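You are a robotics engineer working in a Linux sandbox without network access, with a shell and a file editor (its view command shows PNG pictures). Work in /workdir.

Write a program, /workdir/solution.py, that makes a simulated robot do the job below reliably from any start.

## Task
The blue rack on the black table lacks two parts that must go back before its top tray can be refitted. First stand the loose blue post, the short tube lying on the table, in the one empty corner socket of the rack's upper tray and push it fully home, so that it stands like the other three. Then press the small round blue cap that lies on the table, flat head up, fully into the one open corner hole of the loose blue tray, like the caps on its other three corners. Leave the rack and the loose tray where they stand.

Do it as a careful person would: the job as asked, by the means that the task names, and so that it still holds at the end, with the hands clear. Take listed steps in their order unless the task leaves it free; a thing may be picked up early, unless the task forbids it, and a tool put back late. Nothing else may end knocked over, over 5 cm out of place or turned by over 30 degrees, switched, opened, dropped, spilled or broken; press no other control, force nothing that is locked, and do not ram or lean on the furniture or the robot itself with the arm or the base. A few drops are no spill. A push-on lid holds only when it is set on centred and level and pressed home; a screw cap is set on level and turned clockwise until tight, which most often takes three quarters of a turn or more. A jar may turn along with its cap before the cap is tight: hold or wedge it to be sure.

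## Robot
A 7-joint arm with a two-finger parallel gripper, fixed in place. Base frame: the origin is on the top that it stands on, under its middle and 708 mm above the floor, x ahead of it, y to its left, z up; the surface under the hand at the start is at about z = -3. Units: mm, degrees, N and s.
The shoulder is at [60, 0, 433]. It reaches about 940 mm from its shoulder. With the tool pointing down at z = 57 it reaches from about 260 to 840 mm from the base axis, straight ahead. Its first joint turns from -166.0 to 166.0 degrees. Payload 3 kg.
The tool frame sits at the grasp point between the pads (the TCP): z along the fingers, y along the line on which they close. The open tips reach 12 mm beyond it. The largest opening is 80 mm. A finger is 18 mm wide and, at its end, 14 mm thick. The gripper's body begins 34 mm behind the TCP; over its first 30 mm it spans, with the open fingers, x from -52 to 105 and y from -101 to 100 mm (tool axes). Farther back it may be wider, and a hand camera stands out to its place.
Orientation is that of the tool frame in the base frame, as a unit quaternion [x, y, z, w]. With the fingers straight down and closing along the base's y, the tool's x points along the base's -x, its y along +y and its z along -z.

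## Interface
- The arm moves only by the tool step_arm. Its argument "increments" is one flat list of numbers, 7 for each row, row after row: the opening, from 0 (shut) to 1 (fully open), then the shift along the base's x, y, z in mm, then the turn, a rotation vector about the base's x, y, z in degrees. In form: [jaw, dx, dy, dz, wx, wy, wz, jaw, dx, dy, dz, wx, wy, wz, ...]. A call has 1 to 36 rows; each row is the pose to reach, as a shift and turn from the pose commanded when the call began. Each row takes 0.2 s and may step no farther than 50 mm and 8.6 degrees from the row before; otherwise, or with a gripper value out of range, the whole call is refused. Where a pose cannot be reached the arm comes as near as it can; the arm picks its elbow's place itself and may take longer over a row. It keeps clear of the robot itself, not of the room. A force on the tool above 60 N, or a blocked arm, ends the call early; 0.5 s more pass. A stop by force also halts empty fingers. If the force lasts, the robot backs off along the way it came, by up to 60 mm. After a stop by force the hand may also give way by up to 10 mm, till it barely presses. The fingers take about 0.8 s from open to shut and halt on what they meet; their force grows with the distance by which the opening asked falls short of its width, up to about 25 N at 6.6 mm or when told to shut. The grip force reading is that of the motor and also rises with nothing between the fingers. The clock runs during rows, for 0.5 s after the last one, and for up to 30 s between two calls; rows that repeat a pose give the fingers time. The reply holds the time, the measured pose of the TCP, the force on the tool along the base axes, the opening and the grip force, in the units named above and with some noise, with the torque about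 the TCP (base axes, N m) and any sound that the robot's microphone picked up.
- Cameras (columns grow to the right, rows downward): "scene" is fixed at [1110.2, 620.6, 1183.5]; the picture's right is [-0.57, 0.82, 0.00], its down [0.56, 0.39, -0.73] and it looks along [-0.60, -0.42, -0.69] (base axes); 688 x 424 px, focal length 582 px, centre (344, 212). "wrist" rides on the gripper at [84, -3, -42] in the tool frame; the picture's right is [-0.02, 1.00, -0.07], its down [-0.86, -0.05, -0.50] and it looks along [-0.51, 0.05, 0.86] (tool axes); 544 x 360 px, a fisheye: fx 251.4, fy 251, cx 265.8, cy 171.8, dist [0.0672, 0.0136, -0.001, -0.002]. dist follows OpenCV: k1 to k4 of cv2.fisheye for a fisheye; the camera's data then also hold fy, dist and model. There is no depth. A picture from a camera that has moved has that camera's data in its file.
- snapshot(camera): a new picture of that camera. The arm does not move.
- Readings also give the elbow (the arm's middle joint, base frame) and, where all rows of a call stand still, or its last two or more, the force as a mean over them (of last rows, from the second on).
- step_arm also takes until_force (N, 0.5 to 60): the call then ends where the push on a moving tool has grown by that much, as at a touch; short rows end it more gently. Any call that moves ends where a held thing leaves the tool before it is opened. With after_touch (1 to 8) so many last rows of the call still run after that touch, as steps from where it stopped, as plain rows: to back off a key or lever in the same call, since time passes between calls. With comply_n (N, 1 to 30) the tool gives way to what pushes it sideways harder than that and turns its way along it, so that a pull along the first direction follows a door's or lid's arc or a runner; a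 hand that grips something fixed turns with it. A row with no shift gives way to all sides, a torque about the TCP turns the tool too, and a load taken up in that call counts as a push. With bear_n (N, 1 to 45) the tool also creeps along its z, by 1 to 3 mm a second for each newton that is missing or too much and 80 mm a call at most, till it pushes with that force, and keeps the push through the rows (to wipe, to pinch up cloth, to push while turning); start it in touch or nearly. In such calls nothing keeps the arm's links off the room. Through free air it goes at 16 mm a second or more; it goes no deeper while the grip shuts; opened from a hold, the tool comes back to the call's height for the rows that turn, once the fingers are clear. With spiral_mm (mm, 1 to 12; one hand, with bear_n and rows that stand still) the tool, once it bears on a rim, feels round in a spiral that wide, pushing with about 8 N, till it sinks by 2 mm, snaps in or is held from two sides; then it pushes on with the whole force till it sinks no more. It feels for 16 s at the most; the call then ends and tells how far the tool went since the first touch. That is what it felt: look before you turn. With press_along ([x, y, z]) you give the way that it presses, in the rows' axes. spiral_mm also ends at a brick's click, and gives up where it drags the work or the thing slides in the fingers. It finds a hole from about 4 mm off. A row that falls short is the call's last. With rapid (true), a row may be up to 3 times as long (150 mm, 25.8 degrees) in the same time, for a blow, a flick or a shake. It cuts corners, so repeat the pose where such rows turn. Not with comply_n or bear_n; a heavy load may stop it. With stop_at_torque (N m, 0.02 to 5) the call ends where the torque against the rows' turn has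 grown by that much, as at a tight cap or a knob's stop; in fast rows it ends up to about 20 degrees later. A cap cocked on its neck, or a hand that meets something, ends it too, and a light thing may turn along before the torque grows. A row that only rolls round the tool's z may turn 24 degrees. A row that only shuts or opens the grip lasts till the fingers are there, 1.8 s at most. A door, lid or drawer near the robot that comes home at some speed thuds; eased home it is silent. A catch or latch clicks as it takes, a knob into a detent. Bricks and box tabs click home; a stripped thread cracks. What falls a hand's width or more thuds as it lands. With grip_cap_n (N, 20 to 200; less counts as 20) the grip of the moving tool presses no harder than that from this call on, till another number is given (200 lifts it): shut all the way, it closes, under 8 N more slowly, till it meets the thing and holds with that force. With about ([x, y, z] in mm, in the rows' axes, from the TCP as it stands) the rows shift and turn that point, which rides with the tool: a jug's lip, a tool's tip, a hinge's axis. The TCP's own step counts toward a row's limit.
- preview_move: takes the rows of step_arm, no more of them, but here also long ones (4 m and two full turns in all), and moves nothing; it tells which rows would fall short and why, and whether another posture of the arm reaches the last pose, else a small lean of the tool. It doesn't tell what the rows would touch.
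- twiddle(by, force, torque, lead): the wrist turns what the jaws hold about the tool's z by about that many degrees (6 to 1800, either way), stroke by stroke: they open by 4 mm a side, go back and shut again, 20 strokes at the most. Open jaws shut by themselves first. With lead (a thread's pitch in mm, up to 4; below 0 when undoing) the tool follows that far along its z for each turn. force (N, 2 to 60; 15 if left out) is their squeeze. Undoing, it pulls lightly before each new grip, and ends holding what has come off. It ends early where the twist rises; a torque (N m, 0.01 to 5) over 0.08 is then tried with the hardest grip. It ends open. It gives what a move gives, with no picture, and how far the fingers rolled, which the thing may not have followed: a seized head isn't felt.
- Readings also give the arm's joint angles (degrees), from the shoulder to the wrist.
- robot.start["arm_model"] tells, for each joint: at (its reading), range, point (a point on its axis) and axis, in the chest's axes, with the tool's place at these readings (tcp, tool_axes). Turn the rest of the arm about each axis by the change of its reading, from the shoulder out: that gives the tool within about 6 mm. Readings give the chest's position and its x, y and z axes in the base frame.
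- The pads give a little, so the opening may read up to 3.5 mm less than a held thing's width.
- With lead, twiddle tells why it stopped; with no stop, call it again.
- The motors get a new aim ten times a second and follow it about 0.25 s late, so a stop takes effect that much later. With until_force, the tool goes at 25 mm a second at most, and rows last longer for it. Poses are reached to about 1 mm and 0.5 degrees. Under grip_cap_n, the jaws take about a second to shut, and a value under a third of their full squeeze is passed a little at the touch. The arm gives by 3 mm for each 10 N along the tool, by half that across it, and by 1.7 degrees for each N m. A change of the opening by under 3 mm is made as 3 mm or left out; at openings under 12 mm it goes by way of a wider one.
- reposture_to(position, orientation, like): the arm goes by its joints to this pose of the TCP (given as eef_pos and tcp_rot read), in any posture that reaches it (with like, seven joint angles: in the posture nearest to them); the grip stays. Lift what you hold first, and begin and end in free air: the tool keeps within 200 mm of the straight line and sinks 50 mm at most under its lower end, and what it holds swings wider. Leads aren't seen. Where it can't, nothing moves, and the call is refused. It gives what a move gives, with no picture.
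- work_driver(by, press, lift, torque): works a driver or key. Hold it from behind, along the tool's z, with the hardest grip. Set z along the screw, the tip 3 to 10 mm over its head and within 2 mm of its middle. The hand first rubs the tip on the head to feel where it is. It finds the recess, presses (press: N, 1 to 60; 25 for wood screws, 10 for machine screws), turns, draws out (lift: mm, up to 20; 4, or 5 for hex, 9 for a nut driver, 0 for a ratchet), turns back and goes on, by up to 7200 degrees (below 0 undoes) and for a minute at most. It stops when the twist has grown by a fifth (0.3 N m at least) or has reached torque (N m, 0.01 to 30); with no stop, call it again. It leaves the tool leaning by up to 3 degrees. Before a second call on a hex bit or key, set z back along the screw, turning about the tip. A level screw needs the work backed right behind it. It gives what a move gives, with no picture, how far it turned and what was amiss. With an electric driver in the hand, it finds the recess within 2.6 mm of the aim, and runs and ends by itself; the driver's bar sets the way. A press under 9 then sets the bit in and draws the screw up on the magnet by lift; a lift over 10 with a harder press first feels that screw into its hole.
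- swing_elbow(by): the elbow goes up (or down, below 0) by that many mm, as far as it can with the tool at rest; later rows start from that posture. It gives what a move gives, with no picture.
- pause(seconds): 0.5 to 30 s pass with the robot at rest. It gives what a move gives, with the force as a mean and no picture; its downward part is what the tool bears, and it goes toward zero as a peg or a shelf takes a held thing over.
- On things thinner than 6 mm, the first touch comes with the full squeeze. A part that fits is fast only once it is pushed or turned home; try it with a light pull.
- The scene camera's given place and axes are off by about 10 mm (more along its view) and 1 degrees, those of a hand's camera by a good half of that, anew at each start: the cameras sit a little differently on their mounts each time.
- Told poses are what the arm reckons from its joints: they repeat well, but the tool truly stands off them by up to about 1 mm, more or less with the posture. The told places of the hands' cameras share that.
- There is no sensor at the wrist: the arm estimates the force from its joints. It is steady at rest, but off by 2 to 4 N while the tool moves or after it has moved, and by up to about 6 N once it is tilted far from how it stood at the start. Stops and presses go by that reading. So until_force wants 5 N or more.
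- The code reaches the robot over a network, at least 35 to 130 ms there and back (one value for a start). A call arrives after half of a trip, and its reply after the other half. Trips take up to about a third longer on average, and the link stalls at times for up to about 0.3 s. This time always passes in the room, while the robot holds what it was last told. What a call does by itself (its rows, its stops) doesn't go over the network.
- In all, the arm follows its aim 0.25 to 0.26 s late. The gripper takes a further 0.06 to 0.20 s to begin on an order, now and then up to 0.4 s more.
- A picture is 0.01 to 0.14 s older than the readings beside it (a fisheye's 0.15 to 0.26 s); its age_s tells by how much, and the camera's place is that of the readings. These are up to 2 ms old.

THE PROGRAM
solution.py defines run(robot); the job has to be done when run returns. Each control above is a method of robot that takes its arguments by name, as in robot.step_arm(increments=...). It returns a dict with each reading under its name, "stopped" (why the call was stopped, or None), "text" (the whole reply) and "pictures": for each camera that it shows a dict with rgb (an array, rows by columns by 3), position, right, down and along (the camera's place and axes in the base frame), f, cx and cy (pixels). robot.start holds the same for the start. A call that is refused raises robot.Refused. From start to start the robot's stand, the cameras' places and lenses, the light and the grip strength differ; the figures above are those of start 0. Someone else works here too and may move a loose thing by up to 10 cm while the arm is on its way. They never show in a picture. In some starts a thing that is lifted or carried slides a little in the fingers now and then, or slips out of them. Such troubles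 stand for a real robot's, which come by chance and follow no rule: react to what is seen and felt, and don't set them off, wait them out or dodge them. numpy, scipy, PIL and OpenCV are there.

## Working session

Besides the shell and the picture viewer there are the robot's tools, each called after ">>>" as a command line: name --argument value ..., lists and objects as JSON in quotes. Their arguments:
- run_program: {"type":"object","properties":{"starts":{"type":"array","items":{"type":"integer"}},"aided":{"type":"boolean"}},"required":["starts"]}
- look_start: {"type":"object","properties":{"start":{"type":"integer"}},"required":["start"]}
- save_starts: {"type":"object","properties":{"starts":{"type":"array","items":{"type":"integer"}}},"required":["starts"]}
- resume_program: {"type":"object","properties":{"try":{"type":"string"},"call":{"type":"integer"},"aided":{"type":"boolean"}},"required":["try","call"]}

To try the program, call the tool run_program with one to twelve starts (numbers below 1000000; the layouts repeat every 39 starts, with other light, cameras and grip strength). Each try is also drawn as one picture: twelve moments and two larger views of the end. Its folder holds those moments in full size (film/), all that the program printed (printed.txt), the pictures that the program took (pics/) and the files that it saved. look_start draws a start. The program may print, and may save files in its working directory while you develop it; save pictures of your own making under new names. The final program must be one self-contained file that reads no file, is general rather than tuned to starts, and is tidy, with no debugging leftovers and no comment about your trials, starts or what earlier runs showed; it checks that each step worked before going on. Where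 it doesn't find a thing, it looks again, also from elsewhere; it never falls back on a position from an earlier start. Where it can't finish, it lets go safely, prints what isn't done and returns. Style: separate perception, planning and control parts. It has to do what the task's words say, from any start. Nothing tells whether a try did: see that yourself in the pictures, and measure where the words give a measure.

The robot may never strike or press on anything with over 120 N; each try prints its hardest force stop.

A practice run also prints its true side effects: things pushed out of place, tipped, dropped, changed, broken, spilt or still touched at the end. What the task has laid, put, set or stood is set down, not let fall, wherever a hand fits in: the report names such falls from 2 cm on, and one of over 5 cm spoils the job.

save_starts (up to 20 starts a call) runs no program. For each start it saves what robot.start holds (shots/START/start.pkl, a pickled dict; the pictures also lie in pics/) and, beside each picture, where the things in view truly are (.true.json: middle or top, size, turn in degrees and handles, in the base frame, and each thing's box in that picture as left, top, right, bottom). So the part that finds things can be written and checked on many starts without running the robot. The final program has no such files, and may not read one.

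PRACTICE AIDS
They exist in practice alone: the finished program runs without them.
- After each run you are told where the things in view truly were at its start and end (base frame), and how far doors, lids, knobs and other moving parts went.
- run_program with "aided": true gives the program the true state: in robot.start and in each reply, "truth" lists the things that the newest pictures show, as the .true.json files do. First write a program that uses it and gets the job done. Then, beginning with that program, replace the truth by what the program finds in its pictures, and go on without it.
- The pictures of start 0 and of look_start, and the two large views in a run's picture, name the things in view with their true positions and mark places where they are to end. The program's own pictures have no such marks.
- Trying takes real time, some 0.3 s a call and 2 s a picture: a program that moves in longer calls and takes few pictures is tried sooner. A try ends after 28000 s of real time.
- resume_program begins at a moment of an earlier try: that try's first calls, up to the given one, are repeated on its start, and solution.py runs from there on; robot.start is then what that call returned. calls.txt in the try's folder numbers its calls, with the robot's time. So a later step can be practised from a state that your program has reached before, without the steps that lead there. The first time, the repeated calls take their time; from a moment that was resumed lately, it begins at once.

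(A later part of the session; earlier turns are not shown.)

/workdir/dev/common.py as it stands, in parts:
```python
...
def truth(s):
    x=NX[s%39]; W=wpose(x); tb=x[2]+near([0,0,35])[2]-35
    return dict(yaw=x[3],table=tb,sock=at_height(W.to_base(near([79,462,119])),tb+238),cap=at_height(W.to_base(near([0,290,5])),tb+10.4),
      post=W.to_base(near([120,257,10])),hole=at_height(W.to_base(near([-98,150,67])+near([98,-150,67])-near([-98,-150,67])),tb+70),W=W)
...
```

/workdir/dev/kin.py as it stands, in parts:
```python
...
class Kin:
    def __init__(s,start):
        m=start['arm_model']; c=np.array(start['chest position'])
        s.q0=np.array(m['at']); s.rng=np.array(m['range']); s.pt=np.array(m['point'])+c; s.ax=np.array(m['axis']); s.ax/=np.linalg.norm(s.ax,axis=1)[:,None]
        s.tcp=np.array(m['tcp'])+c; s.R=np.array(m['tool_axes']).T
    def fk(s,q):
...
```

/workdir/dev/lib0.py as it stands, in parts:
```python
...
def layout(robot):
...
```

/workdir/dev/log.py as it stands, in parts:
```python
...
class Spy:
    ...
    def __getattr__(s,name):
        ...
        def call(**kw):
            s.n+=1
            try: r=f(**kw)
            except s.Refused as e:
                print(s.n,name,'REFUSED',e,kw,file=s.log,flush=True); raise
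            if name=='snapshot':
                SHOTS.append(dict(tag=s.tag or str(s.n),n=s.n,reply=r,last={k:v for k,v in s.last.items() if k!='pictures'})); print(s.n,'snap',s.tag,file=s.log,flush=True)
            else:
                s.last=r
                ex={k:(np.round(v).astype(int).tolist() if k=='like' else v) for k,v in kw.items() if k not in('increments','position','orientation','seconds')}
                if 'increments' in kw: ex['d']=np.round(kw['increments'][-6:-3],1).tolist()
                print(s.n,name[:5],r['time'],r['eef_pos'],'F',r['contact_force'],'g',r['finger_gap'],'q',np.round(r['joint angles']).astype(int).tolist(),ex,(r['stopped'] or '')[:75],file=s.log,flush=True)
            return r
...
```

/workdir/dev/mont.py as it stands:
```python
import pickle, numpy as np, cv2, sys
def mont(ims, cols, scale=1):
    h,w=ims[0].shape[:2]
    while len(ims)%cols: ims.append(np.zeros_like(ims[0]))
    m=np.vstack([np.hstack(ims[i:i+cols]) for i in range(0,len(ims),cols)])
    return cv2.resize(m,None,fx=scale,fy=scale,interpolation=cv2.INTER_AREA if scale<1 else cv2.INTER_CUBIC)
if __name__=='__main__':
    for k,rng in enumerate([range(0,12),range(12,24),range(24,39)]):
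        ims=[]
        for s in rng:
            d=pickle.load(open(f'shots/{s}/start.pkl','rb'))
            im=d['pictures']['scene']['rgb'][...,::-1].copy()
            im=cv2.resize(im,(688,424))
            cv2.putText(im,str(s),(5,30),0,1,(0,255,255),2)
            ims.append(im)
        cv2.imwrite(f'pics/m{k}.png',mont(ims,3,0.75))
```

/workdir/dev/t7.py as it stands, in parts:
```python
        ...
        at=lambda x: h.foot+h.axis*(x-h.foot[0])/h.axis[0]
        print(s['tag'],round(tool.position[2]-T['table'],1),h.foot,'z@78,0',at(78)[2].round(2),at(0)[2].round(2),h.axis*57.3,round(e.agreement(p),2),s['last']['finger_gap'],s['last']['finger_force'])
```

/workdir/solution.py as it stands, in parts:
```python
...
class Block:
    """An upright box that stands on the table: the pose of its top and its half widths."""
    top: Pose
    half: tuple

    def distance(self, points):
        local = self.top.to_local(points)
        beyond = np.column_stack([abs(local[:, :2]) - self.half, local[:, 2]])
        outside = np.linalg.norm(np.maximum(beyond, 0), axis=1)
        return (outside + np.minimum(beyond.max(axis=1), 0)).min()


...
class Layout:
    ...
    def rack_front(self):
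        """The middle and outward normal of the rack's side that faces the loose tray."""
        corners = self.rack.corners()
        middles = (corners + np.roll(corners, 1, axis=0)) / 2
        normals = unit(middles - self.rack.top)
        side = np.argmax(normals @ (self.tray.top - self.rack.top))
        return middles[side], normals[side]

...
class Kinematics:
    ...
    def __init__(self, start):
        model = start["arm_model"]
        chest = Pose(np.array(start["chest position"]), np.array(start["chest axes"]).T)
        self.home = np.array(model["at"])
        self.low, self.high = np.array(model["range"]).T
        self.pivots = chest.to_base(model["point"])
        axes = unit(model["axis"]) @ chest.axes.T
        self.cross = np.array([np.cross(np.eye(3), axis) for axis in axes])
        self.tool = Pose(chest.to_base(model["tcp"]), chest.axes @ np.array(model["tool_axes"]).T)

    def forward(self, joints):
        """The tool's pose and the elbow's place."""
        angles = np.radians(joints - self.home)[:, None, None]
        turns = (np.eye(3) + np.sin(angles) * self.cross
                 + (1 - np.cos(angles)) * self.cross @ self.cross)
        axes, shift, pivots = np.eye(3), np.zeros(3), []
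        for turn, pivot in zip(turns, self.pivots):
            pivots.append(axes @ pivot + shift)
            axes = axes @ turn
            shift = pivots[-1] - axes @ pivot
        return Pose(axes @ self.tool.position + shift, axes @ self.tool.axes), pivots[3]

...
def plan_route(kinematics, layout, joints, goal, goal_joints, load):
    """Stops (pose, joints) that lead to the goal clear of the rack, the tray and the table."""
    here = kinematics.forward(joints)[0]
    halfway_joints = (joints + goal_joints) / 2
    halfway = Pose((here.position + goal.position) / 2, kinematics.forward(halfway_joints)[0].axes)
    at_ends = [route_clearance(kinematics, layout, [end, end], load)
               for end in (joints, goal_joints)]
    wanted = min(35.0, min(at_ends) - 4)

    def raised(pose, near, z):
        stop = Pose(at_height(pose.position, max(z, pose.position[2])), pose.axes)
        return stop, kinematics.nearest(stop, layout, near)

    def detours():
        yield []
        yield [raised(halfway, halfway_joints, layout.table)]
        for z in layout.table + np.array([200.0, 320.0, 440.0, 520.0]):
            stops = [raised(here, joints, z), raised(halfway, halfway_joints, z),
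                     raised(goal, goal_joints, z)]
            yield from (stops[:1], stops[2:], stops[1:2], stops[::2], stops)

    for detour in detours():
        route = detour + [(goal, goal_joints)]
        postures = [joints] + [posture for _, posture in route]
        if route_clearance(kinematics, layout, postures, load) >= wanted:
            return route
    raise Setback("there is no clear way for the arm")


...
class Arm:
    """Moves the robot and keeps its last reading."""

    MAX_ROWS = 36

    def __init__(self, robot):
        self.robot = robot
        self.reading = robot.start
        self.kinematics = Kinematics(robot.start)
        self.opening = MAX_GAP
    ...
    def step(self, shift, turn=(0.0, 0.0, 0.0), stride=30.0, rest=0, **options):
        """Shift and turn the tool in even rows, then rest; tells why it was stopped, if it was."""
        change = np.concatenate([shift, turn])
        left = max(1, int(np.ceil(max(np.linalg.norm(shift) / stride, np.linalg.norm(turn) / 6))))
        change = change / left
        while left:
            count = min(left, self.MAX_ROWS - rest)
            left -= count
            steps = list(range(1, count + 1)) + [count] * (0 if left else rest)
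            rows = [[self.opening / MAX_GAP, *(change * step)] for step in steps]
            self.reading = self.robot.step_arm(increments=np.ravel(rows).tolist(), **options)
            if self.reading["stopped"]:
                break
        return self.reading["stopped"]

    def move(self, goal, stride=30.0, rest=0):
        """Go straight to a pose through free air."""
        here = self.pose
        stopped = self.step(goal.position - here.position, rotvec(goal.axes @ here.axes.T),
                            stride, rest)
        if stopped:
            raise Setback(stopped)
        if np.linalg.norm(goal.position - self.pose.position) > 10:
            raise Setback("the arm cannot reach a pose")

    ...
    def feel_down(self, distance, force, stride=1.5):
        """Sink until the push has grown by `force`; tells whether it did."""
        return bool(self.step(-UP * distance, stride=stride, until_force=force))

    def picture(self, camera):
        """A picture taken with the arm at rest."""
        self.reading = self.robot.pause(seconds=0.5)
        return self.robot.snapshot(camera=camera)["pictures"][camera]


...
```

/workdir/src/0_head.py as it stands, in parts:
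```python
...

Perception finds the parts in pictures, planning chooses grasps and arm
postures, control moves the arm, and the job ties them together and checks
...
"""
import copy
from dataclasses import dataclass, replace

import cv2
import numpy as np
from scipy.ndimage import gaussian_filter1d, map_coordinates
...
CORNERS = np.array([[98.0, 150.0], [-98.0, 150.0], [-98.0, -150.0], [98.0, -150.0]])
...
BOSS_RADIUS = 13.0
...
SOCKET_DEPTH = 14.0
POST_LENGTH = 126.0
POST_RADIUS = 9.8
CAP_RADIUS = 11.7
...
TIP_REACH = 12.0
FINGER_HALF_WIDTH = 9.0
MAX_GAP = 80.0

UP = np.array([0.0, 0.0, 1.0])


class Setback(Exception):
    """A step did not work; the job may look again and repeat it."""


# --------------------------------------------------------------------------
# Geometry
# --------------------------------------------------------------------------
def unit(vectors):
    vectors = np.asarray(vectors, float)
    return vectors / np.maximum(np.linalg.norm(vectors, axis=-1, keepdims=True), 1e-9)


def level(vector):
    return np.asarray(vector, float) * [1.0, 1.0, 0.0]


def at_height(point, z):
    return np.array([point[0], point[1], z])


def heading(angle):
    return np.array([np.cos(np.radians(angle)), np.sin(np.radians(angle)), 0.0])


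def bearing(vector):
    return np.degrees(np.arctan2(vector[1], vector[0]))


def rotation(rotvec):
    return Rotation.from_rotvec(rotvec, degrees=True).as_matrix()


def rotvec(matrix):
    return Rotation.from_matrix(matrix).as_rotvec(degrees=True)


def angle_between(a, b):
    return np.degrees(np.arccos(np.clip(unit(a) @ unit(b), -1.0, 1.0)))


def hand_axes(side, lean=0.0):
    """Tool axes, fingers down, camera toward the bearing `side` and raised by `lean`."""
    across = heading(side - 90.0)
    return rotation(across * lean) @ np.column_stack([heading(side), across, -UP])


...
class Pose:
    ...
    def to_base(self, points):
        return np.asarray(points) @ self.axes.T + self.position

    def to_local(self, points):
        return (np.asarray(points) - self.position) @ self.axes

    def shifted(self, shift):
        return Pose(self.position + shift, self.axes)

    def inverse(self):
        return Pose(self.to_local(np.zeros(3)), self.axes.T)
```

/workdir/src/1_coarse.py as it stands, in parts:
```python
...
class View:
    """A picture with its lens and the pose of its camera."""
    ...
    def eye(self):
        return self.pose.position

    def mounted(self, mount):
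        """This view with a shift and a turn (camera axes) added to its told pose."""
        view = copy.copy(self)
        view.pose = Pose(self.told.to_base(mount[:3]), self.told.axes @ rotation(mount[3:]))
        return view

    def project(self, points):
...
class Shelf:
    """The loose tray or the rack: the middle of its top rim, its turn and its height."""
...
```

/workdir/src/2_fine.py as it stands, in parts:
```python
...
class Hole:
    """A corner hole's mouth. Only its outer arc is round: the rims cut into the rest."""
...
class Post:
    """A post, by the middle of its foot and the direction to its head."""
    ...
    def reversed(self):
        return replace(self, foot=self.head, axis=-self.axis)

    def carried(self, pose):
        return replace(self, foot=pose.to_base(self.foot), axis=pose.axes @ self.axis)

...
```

```bash
cd /workdir && cp -r src dev/src_old && python3 - <<'EOF'
import pickle
d=pickle.load(open('/workdir/runs/011_start28/start.pkl','rb')); print(d['arm_model']['range'])
EOF
cat > src/3_plan.py <<'EOF'
# --------------------------------------------------------------------------
# Planning: free room
# --------------------------------------------------------------------------

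def box_points(low, high, spacing=18.0):
    ticks = [np.linspace(a, b, int(np.ceil((b - a) / spacing)) + 1) for a, b in zip(low, high)]
    return np.stack(np.meshgrid(*ticks), axis=-1).reshape(-1, 3)


# The gripper's body, its plug, its camera and the wrist, in tool axes.
BODY_POINTS = np.vstack([box_points((-28, -101, -95), (28, 101, -34)),
                         box_points((-52, -25, -95), (-28, 25, -34)),
                         box_points((28, -28, -85), (110, 28, -34)),
                         box_points((-42, -42, -290), (42, 42, -95), 28.0)])


def fingers(gap):
    finger = box_points((-FINGER_HALF_WIDTH, gap / 2, -34),
                        (FINGER_HALF_WIDTH, gap / 2 + 16, TIP_REACH), 9.0)
    return [finger, finger * [1, -1, 1]]


def hand_points(gap, post=None):
    """Points that stand for the hand and for a post that it holds, in tool axes."""
    load = [np.linspace(post.foot, post.head, 8)] if post else []
    return np.vstack([BODY_POINTS, *fingers(gap), *load])


@dataclass
class Block:
    """An upright box that stands on the table: the pose of its top and its half widths."""
    top: Pose
    half: tuple

    def distance(self, points):
        local = self.top.to_local(points)
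        beyond = np.column_stack([abs(local[:, :2]) - self.half, local[:, 2]])
        outside = np.linalg.norm(np.maximum(beyond, 0), axis=1)
        return (outside + np.minimum(beyond.max(axis=1), 0)).min()


ROBOT_STAND = Block(Pose(np.array([-22.0, 22.0, 100.0]), np.eye(3)), (192.0, 192.0))


@dataclass(frozen=True)
class Layout:
    """The table's height, the rack, the loose tray and the rack's corner that has no post."""
    table: float
    rack: Shelf
    tray: Shelf
    vacant: int = None

    @cached_property
    def blocks(self):
        shelves = [Block(shelf.frame, CORNERS[0] + BOSS_RADIUS)
                   for shelf in (self.rack, self.tray)]
        posts = [Block(Pose(corner + UP * (POST_LENGTH - SOCKET_DEPTH), np.eye(3)), (10, 10))
                 for index, corner in enumerate(self.rack.corners()) if index != self.vacant]
        return shelves + posts + [ROBOT_STAND]

    @cached_property
    def rack_front(self):
        """The middle and outward normal of the rack's side that faces the loose tray."""
        corners = self.rack.corners()
        middles = (corners + np.roll(corners, 1, axis=0)) / 2
        normals = unit(middles - self.rack.top)
        side = np.argmax(normals @ (self.tray.top - self.rack.top))
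        return middles[side], normals[side]

    @property
    def work_spot(self):
        return at_height((self.rack.top + self.tray.top) / 2, self.table)

    def clearance(self, points):
        return min(block.distance(points) for block in self.blocks)

    def before_rack(self, point):
        """How far a point keeps from the room beside and behind the rack, which is not surveyed."""
        middle, normal = self.rack_front
        return (point - middle) @ normal

    def on_table_at(self, table):
        rack, tray = (replace(shelf, top=shelf.top + UP * (table - self.table))
                      for shelf in (self.rack, self.tray))
        return replace(self, table=table, rack=rack, tray=tray)


# --------------------------------------------------------------------------
# Planning: postures, routes, viewpoints and grasps
# --------------------------------------------------------------------------

class Kinematics:
    """The arm's model."""

    def __init__(self, start):
        model = start["arm_model"]
        chest = Pose(np.array(start["chest position"]), np.array(start["chest axes"]).T)
        self.home = np.array(model["at"])
        self.low, self.high = np.array(model["range"]).T
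        self.pivots = chest.to_base(model["point"])
        axes = unit(model["axis"]) @ chest.axes.T
        self.cross = np.array([np.cross(np.eye(3), axis) for axis in axes])
        self.tool = Pose(chest.to_base(model["tcp"]), chest.axes @ np.array(model["tool_axes"]).T)

    def forward(self, joints):
        """The tool's pose and the elbow's place."""
        angles = np.radians(joints - self.home)[:, None, None]
        turns = (np.eye(3) + np.sin(angles) * self.cross
                 + (1 - np.cos(angles)) * self.cross @ self.cross)
        axes, shift, pivots = np.eye(3), np.zeros(3), []
        for turn, pivot in zip(turns, self.pivots):
            pivots.append(axes @ pivot + shift)
            axes = axes @ turn
            shift = pivots[-1] - axes @ pivot
        return Pose(axes @ self.tool.position + shift, axes @ self.tool.axes), pivots[3]

    def margins(self, joints):
        return np.minimum(joints - self.low, self.high - joints)

    def toward_base(self, point):
        return unit(level(self.pivots[0] - point))


@dataclass
class Stop:
    """A tool pose, the joints that give it, and how awkward that posture is."""
    pose: Pose
    joints: np.ndarray
    cost: float = 0.0

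    @property
    def reachable(self):
        return np.isfinite(self.cost)


class Planner:
    """Plans from the arm's present joints, for a layout and the points that move with the hand."""

    def __init__(self, kinematics, layout, joints, points):
        self.kinematics, self.layout, self.joints, self.points = kinematics, layout, joints, points

    def solve(self, pose, seed, near, pull):
        """A posture off the joints' limits, with the elbow high and before the rack."""
        arm = self.kinematics

        def residuals(joints):
            tool, elbow = arm.forward(joints)
            return np.concatenate([
                tool.position - pose.position, 200 * (tool.axes - pose.axes).ravel(),
                np.maximum(24 - arm.margins(joints), 0) / 7, (joints - near) * pull,
                [(800 - elbow[2]) / 300, max(170 - self.layout.before_rack(elbow), 0) / 30]])

        fit = least_squares(residuals, np.clip(seed, arm.low + 1, arm.high - 1),
                            bounds=(arm.low, arm.high), ftol=1e-3, max_nfev=60)
        reached = np.linalg.norm(fit.fun[:12]) < 2 and arm.margins(fit.x).min() > 3
        return Stop(pose, fit.x, fit.cost if reached else np.inf)

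    def posture(self, pose):
        """The best of all postures for a pose."""
        facing = bearing(-self.kinematics.toward_base(pose.position))
        seeds = [self.joints] + [np.array([facing, 25, 0, 140, twist, 25, roll])
                                 for twist in (-90, 0, 90) for roll in (-130, 40)]
        return min((self.solve(pose, seed, self.joints, 1 / 150) for seed in seeds),
                   key=lambda stop: stop.cost)

    def beside(self, joints, pose):
        """The posture for a pose that is most like the given one."""
        return self.solve(pose, joints, joints, 1 / 20)

    def above(self, stop, height):
        return self.beside(stop.joints, stop.pose.shifted(UP * height))

    def room(self, pose):
        swept = pose.to_base(self.points)
        return min(self.layout.clearance(swept), swept[:, 2].min() - self.layout.table)

    def is_clear(self, first, last):
        """Whether the hand keeps its distance while the joints run from one stop to another."""
        count = 3 + int(abs(last.joints - first.joints).max() / 2.5)
        rooms = [self.room(self.kinematics.forward(joints)[0])
                 for joints in np.linspace(first.joints, last.joints, count)]
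        return min(rooms) >= min(SAFE_ROOM, rooms[0] - 4, rooms[-1] - 4)

    def halfway(self, first, last):
        joints = (first.joints + last.joints) / 2
        return Stop(self.kinematics.forward(joints)[0], joints)

    def waypoints(self, start, goal):
        """Free stops over both ends of a move, between them and over the open table."""
        between = (start.pose.position + goal.pose.position) / 2
        spot = self.layout.work_spot
        spot = spot - 60 * self.kinematics.toward_base(spot)
        stops = []
        for like, own in ((start, start.pose.position), (self.halfway(start, goal), between),
                          (goal, goal.pose.position)):
            places = [own + UP * rise for rise in (40, 130, 260)]
            places += [spot + UP * rise for rise in (170, 320, 470)]
            poses = [Pose(place, like.pose.axes) for place in places]
            stops += [self.beside(like.joints, pose) for pose in poses
                      if self.room(pose) > SAFE_ROOM]
        return [stop for stop in stops
                if stop.reachable and self.kinematics.margins(stop.joints).min() > 8]

    def route(self, goal):
        """The shortest row of stops that leads to the goal clear of the things on the table."""
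        if not goal.reachable:
            raise Setback("a pose is out of the arm's reach")
        start = Stop(self.kinematics.forward(self.joints)[0], self.joints)
        if self.is_clear(start, goal):
            return [goal]
        stops = [start, goal] + self.waypoints(start, goal)
        queue, visited = [(0.0, (0,))], set()
        while queue:
            length, path = heapq.heappop(queue)
            last = path[-1]
            if last in visited or (last and not self.is_clear(stops[path[-2]], stops[last])):
                continue
            if stops[last] is goal:
                return [stops[index] for index in path[1:]]
            visited.add(last)
            for index, stop in enumerate(stops):
                leg = 30 + np.linalg.norm(stop.joints - stops[last].joints)
                heapq.heappush(queue, (length + leg, path + (index,)))
        raise Setback("there is no clear way for the arm")

    def way_out(self):
        """A level direction from the room beside the rack toward the open table."""
        middle, normal = self.layout.rack_front
        along = np.cross(UP, normal)
        return unit(normal - along * np.sign(along @ self.kinematics.toward_base(middle)))

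    def viewpoint(self, camera, target, side, lean, distance):
        """A free stop from which the hand camera looks at the target, or None."""
        axes = hand_axes(side, lean)
        for extra in (0, 30, 80, 160, 260):
            pose = Pose(target - axes @ camera.to_base(UP * (distance + extra)), axes)
            if self.room(pose) > 18 and (stop := self.posture(pose)).reachable:
                return stop
        return None

    def best_approach(self, poses, height, penalties=0.0):
        """Of some poses, the index of the one best reached from above, and the stop over it."""
        rooms = np.array([self.layout.clearance(pose.to_base(self.points)) for pose in poses])
        penalties = penalties + np.maximum(25 - rooms, 0) ** 2 / 100
        least, choice = np.inf, None
        for index in np.argsort(penalties):
            if rooms[index] > 2 and penalties[index] < least:
                low = self.posture(poses[index])
                high = self.above(low, height)
                if high.reachable and penalties[index] + low.cost < least:
                    least, choice = penalties[index] + low.cost, (index, high)
        if choice is None:
            raise Setback("there is no room for the hand")
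        return choice

    def over(self, point, height):
        """The best stop with the fingers pointing down at a point from some height."""
        poses = [Pose(point, hand_axes(side)) for side in range(0, 360, 30)]
        return self.best_approach(poses, height)[1]

    def post_grasp(self, post, height):
        """Which end of a lying post becomes its foot, where to grip it, and the stop above."""
        options = [(lying, grip) for lying in (post, post.reversed()) for grip in POST_GRIPS]
        poses = [grasp_pose(lying, grip) for lying, grip in options]
        penalties = np.array([abs(grip - POST_GRIPS[0]) / 8 for _, grip in options])
        index, stop = self.best_approach(poses, height, penalties)
        return *options[index], stop


def grasp_pose(post, grip):
    """Fingertips on the table, `grip` mm from a lying post's foot, with the camera over the foot.

    The hand is square to the post, so that the post lies deep in the pads and stays put.
    """
    place = post.foot + post.axis * grip + UP * (TIP_REACH - POST_RADIUS)
    return Pose(place, hand_axes(bearing(-post.axis)))


def upright_pose(held, socket):
    """The tool pose, outside the rack's corner, that stands the held post on the socket's mouth."""
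    axes = hand_axes(socket.outward, -90.0)
    axis = axes @ held.axis
    axes = rotation(unit(np.cross(axis, UP)) * angle_between(axis, UP)) @ axes
    return Pose(socket.centre - axes @ held.foot, axes)


def search_pattern(side, spacing, count):
    """Level offsets around a spot, nearest first, reaching farthest along the bearing `side`."""
    cells = [(a + b / 2, b * 0.87) for a in range(-4, 5) for b in range(-4, 5)]
    cells.sort(key=lambda cell: np.hypot(cell[0], 1.2 * cell[1]))
    return [spacing * (a * heading(side) + b * heading(side + 90)) for a, b in cells[:count]]


EOF
cat > src/4_control.py <<'EOF'
# --------------------------------------------------------------------------
# Control
# --------------------------------------------------------------------------

class Arm:
    """Moves the robot and keeps its last reading."""

    MAX_ROWS = 36

    def __init__(self, robot):
        self.robot = robot
        self.reading = robot.start
        self.kinematics = Kinematics(robot.start)
        self.opening = MAX_GAP

    @property
    def pose(self):
        return Pose(np.array(self.reading["eef_pos"], float),
                    Rotation.from_quat(self.reading["tcp_rot"]).as_matrix())

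    @property
    def joints(self):
        return np.array(self.reading["joint angles"], float)

    @property
    def gap(self):
        return self.reading["finger_gap"]

    @property
    def height(self):
        return self.reading["eef_pos"][2]

    @property
    def holds_something(self):
        return self.opening == 0 and self.gap > 4

    def step(self, shift, turn=(0.0, 0.0, 0.0), stride=20.0, rest=0, **options):
        """Shift and turn the tool in even rows, then rest; tells why it was stopped, if it was."""
        change = np.concatenate([shift, turn])
        left = max(1, int(np.ceil(max(np.linalg.norm(shift) / stride, np.linalg.norm(turn) / 6))))
        change = change / left
        while left:
            count = min(left, self.MAX_ROWS - rest)
            left -= count
            steps = list(range(1, count + 1)) + [count] * (0 if left else rest)
            rows = [[self.opening / MAX_GAP, *(change * step)] for step in steps]
            self.reading = self.robot.step_arm(increments=np.ravel(rows).tolist(), **options)
            if self.reading["stopped"]:
                break
        return self.reading["stopped"]

    def move(self, goal, stride=20.0, **options):
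        """Go straight to a pose through free air."""
        here = self.pose
        stopped = self.step(goal.position - here.position, rotvec(goal.axes @ here.axes.T),
                            stride, **options)
        if stopped:
            raise Setback(f"the hand met something ({stopped})")
        if np.linalg.norm(goal.position - self.pose.position) > 10:
            raise Setback("the arm fell short of a pose")

    def settle(self, goal, tolerance=0.35):
        """Go to a pose and correct what the arm misses it by."""
        for _ in range(3):
            self.move(goal, rest=1)
            if np.linalg.norm(level(goal.position - self.pose.position)) < tolerance:
                break

    def rise(self, distance):
        self.move(self.pose.shifted(UP * distance))

    def swing(self, stop, splits=2):
        """Go to a stop by the joints, in shorter legs if the whole way is refused."""
        try:
            self.reading = self.robot.reposture_to(
                position=stop.pose.position.tolist(), like=stop.joints.tolist(),
                orientation=Rotation.from_matrix(stop.pose.axes).as_quat().tolist())
        except self.robot.Refused as refusal:
            if not splits:
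                raise Setback(f"a move was refused ({refusal})") from refusal
            joints = (self.joints + stop.joints) / 2
            self.swing(Stop(self.kinematics.forward(joints)[0], joints), splits - 1)
            self.swing(stop, splits - 1)
        if self.reading["stopped"]:
            raise Setback(f"the arm met something ({self.reading['stopped']})")

    def set_gap(self, gap):
        if gap != self.opening:
            self.opening = gap
            self.step(np.zeros(3))

    def feel_down(self, distance, force, stride=1.0):
        """Sink until the push has grown by `force`; tells whether it did."""
        stride = max(stride, distance / (self.MAX_ROWS - 1))
        return bool(self.step(-UP * distance, stride=stride, until_force=force))

    def picture(self, camera):
        """A picture taken with the arm at rest."""
        self.reading = self.robot.pause(seconds=0.5)
        return self.robot.snapshot(camera=camera)["pictures"][camera]


EOF
python3 - <<'EOF'
h=open('/workdir/src/0_head.py').read()
h=h.replace("import copy\nfrom dataclasses import dataclass, replace\n","import copy\nimport heapq\nfrom dataclasses import dataclass, replace\nfrom functools import cached_property\n")
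h=h.replace("POST_RADIUS = 9.8","POST_RADIUS = 9.9")
h=h.replace('''MAX_GAP = 80.0
''','''MAX_GAP = 80.0

# The way of working.
ATTEMPTS = 5
SAFE_ROOM = 35.0
GRASP_GAP = 44.0
POST_GRIPS = (70.0, 78.0, 62.0, 54.0)
CAP_STICK_OUT = 3.0
TOUCH_FORCE = 6.0
PRESS_FORCE = 42.0
''')
open('/workdir/src/0_head.py','w').write(h)
EOF
cat > dev/t8.py <<'EOF'
exec(open('/workdir/dev/common.py').read())
from multiprocessing import Pool
def one(s):
    st=pickle.load(open(f'shots/{s}/start.pkl','rb')); T=truth(s); W=T['W']; yaw=T['yaw']; k=Kinematics(st)
    L=Layout(T['table'],Shelf(W.to_base([200,594,238]),yaw-9.3,238),Shelf(W.to_base([0,0,70]),yaw,70),2)
    P=Planner(k,L,np.array(st['joint angles']),hand_points(44)); ax=heading(yaw+90); t=time.time()
    o=f'{s} '
    for lying in (Post(T['post']-63*ax,ax),Post(T['post']+63*ax,-ax)):
        g=grasp_pose(lying,70); q=P.posture(g); o+=f'[{L.clearance(g.to_base(P.points)):.0f} {q.cost:.1f} {q.joints.round().astype(int)}]'
    try:
        lying,grip,stop=P.post_grasp(Post(T['post']-63*ax,ax),70); held=lying.carried(grasp_pose(lying,grip).inverse())
        P=Planner(k,L,stop.joints,hand_points(18,held)); I=P.posture(upright_pose(held,Hole(T['sock'],yaw-144.3))); r=P.route(P.above(I,50))
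        o+=f' pick {np.sign(lying.axis@ax):.0f} {grip} ins {I.cost:.1f} {I.joints.round().astype(int)} via {[W.to_local(x.pose.position).round().astype(int).tolist() for x in r[:-1]]}'
        h=Planner(k,L,stop.joints,hand_points(22)).over(T['hole']+UP*12,40); o+=f' hole {(bearing(h.pose.axes[:,0])-yaw)%360:.0f} {h.joints.round().astype(int)}'
    except Setback as e: o+=str(e)
    return o+f' {time.time()-t:.0f}s'
print(os.cpu_count())
with Pool() as p:
    for o in p.map(one,range(0,39,2)): print(' '.join(o.split()))
EOF
OMP_NUM_THREADS=1 python3 dev/t8.py
```

```text
[[-164.0, 164.0], [-99.0, 99.0], [-164.0, 164.0], [6.0, 174.0], [-164.0, 164.0], [-33.0, 179.0], [-209.0, 119.0]]
2
0 [-9 0.8 [ 62 47 -22 147 125 19 -28]][35 2.0 [ 5 44 4 141 -146 5 24]] pick -1 70.0 ins 3.8 [ -5 28 27 125 -63 116 -199] via [[46, 323, 170]]there is no room for the hand 1s
2 [-9 0.5 [ 4 43 4 147 15 -11 43]][35 0.7 [ -5 45 -2 135 -96 -1 -39]] pick -1 70.0 ins 4.6 [ 76 84 -74 113 -6 69 108] via [[120, 250, 212], [52, 333, 170], [52, 333, 320]]there is no room for the hand 2s
4 [-9 0.7 [ 48 46 -14 140 116 11 -29]][35 0.9 [ 9 45 -1 134 -140 -1 18]] pick -1 70.0 ins 4.1 [ 91 84 -74 124 -2 72 108] via [[47, 325, 170], [47, 325, 320]]there is no room for the hand 1s
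6 [-9 0.8 [ 54 46 -20 141 110 15 -21]][35 0.9 [ 9 45 -3 134 -132 -2 8]] pick -1 70.0 ins 4.0 [ 89 84 -75 121 -3 72 107] via [[47, 326, 170], [47, 326, 320]]there is no room for the hand 1s
8 [-9 0.8 [ 52 45 -10 139 117 8 -24]][35 0.9 [ 20 46 -2 133 -140 -2 26]] pick -1 70.0 ins 4.0 [ 96 84 -74 122 -1 77 107] via [[99, 355, 260], [44, 318, 320]]there is no room for the hand 1s
10 [-9 0.8 [ 22 47 -24 149 127 22 -31]][15 3.0 [ -42 43 6 143 -148 8 23]] pick -1 70.0 ins 3.5 [ -52 27 30 129 -65 115 -198] via [[47, 326, 170]]there is no room for the hand 1s
12 [-9 0.8 [ 69 47 -17 139 110 13 -11]][35 0.9 [ 30 47 -4 130 -134 -4 23]] pick -1 70.0 ins 4.1 [101 84 -74 118 -1 80 108] via [[99, 355, 260], [43, 316, 320]]there is no room for the hand 1s
14 [-9 0.7 [ 45 45 -4 136 104 3 -19]][35 0.8 [ 20 45 -4 133 -114 -3 -6]] pick -1 70.0 ins 4.0 [ 94 84 -74 116 -3 77 108] via [[45, 322, 170], [45, 322, 320]]there is no room for the hand 1s
16 [-9 0.7 [-17 45 -9 140 121 8 -55]][14 0.9 [ -54 45 1 136 -138 1 -5]] pick -1 70.0 ins 4.6 [ 41 85 -75 129 -4 57 108] via [[58, 339, 170], [58, 339, 320]]there is no room for the hand 1s
18 [-9 0.9 [ 62 45 -16 149 140 17 -40]][-10 4.3 [ 8 43 7 147 -152 11 35]]there is no room for the hand 0s
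20 [-9 0.8 [ 53 44 -11 140 114 8 -30]][35 0.9 [ 18 45 -2 134 -136 -2 12]] pick -1 70.0 ins 4.0 [ 99 84 -74 123 -2 72 107] via [[47, 326, 170], [47, 326, 320]]there is no room for the hand 1s
22 [-9 0.6 [ 24 44 2 149 7 -14 62]][35 0.7 [ 19 46 -4 133 -110 -3 -12]] pick -1 70.0 ins 4.4 [ 93 84 -74 114 -3 76 108] via [[120, 250, 212], [46, 323, 470]]there is no room for the hand 2s
24 [-9 1.1 [ 82 51 -28 150 128 27 -26]][14 3.7 [ 9 44 6 144 -150 9 26]] pick -1 70.0 ins 3.3 [ 2 26 28 130 -63 114 -197] via [[47, 325, 170]]there is no room for the hand 1s
26 [-9 0.7 [ 47 46 -17 140 110 13 -24]][35 0.8 [ 5 45 -2 133 -132 -2 7]] pick -1 70.0 ins 4.1 [ 85 84 -74 121 -3 71 108] via [[48, 327, 170], [48, 327, 320]]there is no room for the hand 1s
28 [-9 0.8 [-19 46 -7 138 119 6 -53]][26 1.0 [ -53 46 1 135 -133 1 -9]] pick -1 70.0 ins 4.6 [ 40 85 -74 126 -4 59 108] via [[56, 338, 170], [56, 338, 320]]there is no room for the hand 1s
30 [-9 0.7 [ 52 46 -15 139 111 11 -19]][35 0.8 [ 14 46 -3 132 -132 -3 14]] pick -1 70.0 ins 4.0 [ 90 84 -74 120 -2 76 108] via [[45, 321, 170], [45, 321, 320]]there is no room for the hand 1s
32 [-9 0.8 [ 54 45 -13 142 121 11 -36]][35 1.0 [ 12 44 1 137 -142 1 16]] pick -1 70.0 ins 4.1 [100 84 -74 127 -2 69 107] via [[48, 327, 170], [48, 327, 320]]there is no room for the hand 1s
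34 [-9 0.7 [ 44 45 -14 143 121 12 -41]][35 1.1 [ 0 44 2 138 -142 2 11]] pick -1 70.0 ins 4.1 [ 92 84 -75 129 -2 65 107] via [[51, 331, 170], [51, 331, 320]]there is no room for the hand 1s
36 [-9 0.7 [ 62 46 -19 142 115 15 -26]][35 0.9 [ 16 45 -1 135 -141 -1 17]] pick -1 70.0 ins 4.0 [ 99 84 -74 125 -2 71 107] via [[48, 326, 170], [48, 326, 320]]there is no room for the hand 1s
38 [-9 0.8 [ 47 47 -19 143 121 16 -39]][35 1.3 [ -3 45 3 137 -143 3 10]] pick -1 70.0 ins 4.2 [ -19 34 38 122 -74 119 -201] via [[51, 332, 170]]there is no room for the hand 1s
```

```bash
cd /workdir && cat > dev/t9.py <<'EOF'
exec(open('/workdir/dev/common.py').read())
for s in range(39):
    T=truth(s); W=T['W']; yaw=T['yaw']; ax=heading(yaw+90); pts=hand_points(44)
    L=Layout(T['table'],Shelf(W.to_base([200,594,238]),yaw-9.3,238),Shelf(W.to_base([0,0,70]),yaw,70),2)
    r=[[round(ROBOT_STAND.distance(grasp_pose(l,g).to_base(pts))) for g in (78,70,62,54)] for l in (Post(T['post']-63*ax,ax),Post(T['post']+63*ax,-ax))]
    if min(r[1])<25: print(s,T['post'],round(yaw),T['hole'],r)
ims=[]
for s in (18,24,13,10):
    st=pickle.load(open(f'shots/{s}/start.pkl','rb')); v=View(st['pictures']['scene']); im=(255*(v.rgb[...,::-1]/255)**.6).astype(np.uint8).copy()
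    im=cv2.resize(im,None,fx=2,fy=2,interpolation=cv2.INTER_CUBIC)
    for z in(0,100):
        px=v.project(np.array([[170,214,z],[170,-170,z],[-214,-170,z],[-214,214,z]]))*2; cv2.polylines(im,[px.astype(np.int32)],True,(0,0,255) if z else (0,255,255),1)
    c=(v.project(np.array([100,50,50.]))*2).astype(int); im=cv2.copyMakeBorder(im,400,400,400,400,0); ims.append(im[c[1]+200:c[1]+600,c[0]+100:c[0]+700])
cv2.imwrite('pics/v.png',mont(ims,2))
EOF
python3 dev/t9.py
```

```text
1 [ 295.8  -188.75    6.89] -179 [316.04 -81.33  66.98] [[26, 24, 24, 24], [24, 24, 24, 25]]
3 [287.9  200.71   3.78] -134 [226.16 290.93  63.87] [[38, 33, 27, 21], [17, 23, 28, 34]]
9 [278.42  68.32   4.84] -141 [228.89 165.77  64.92] [[21, 16, 11, 6], [3, 8, 13, 18]]
10 [ 286.63 -106.83    7.78] -182 [313.02  -0.75  67.87] [[14, 14, 15, 15], [15, 15, 15, 14]]
13 [262.62 104.56   2.94] -133 [199.85 194.06  63.03] [[4, -2, -7, -13], [-8, -2, 4, 10]]
16 [ 285.53 -202.11    4.63] -179 [306.6  -94.85  64.72] [[25, 19, 15, 14], [14, 14, 16, 20]]
18 [259.13 103.31   5.92] -139 [205.82 198.75  66.01] [[4, -1, -6, -11], [-15, -10, -5, 0]]
24 [277.41 109.47   2.17] -132 [212.73 197.6   62.26] [[18, 12, 6, 0], [8, 14, 20, 26]]
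```

View /workdir/pics/v.png

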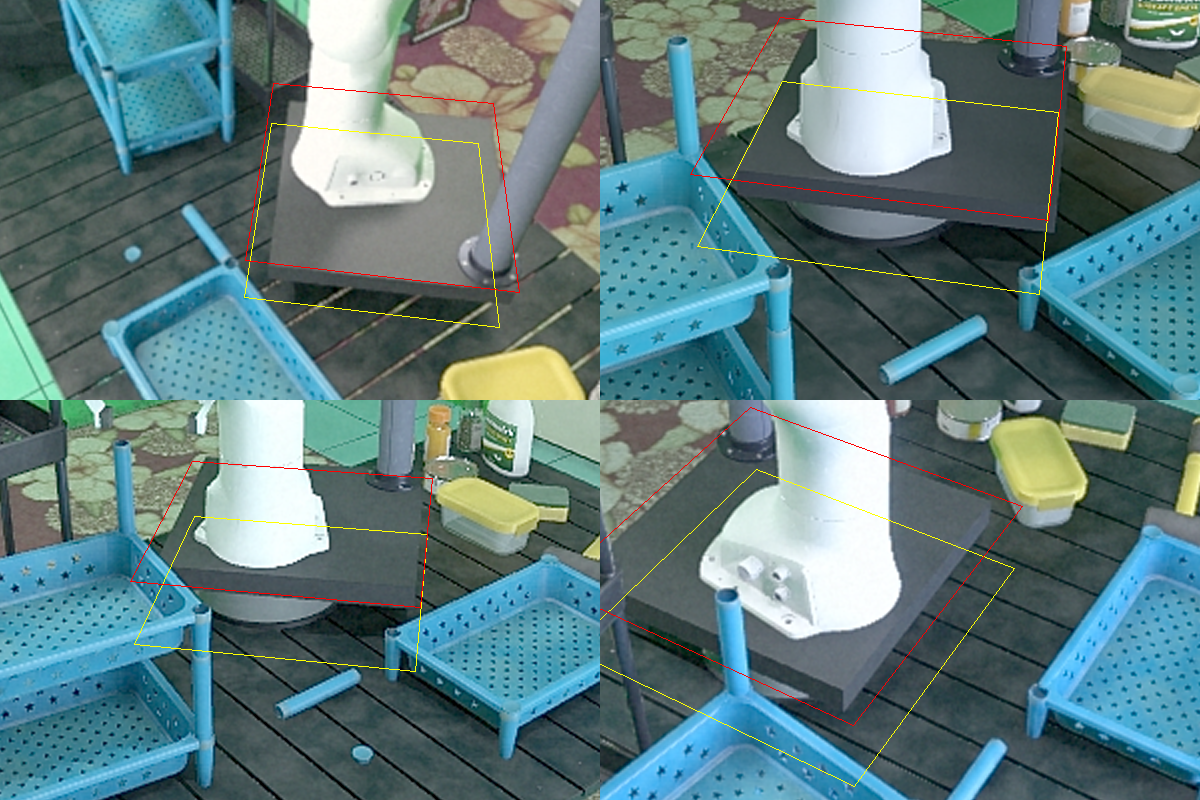

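```bash
cd /workdir && cat > dev/t9.py <<'EOF'
exec(open('/workdir/dev/common.py').read())
M={13:[4.11,3.43,3.06,0.03,-0.03,-0.08],21:[-1.17,0.28,-4.39,0.35,-0.09,-0.22],28:[-5.81,1.14,-4.46,0.24,-0.03,-0.29]}
ims=[]
for s,tag in((13,'over'),(13,'sock6'),(21,'over'),(28,'over')):
    S,T=load(f'runs/010_start{s}'); v=[x for x in S if x['tag']==tag][0]['view'].mounted(np.array(M[s]))
    im=cv2.resize((255*(v.rgb[...,::-1]/255)**.5).astype(np.uint8),None,fx=1.5,fy=1.5,interpolation=cv2.INTER_CUBIC)
    for x,col in((150,(0,0,255)),):
      for z in(70,100):
        P=np.array([[x,y,z] for y in range(-150,221,10)]+[[xx,220,z] for xx in range(0,x,10)],float)
        for p in v.project(P): cv2.circle(im,tuple(((p*1.5+.25)*8).astype(int).tolist()),6,col,-1,cv2.LINE_AA,3)
    ims.append(im[:240] if tag=='over' else im[-240:])
cv2.imwrite('pics/v.png',mont(ims,2))
EOF
python3 dev/t9.py
```

```text
(no output)
```

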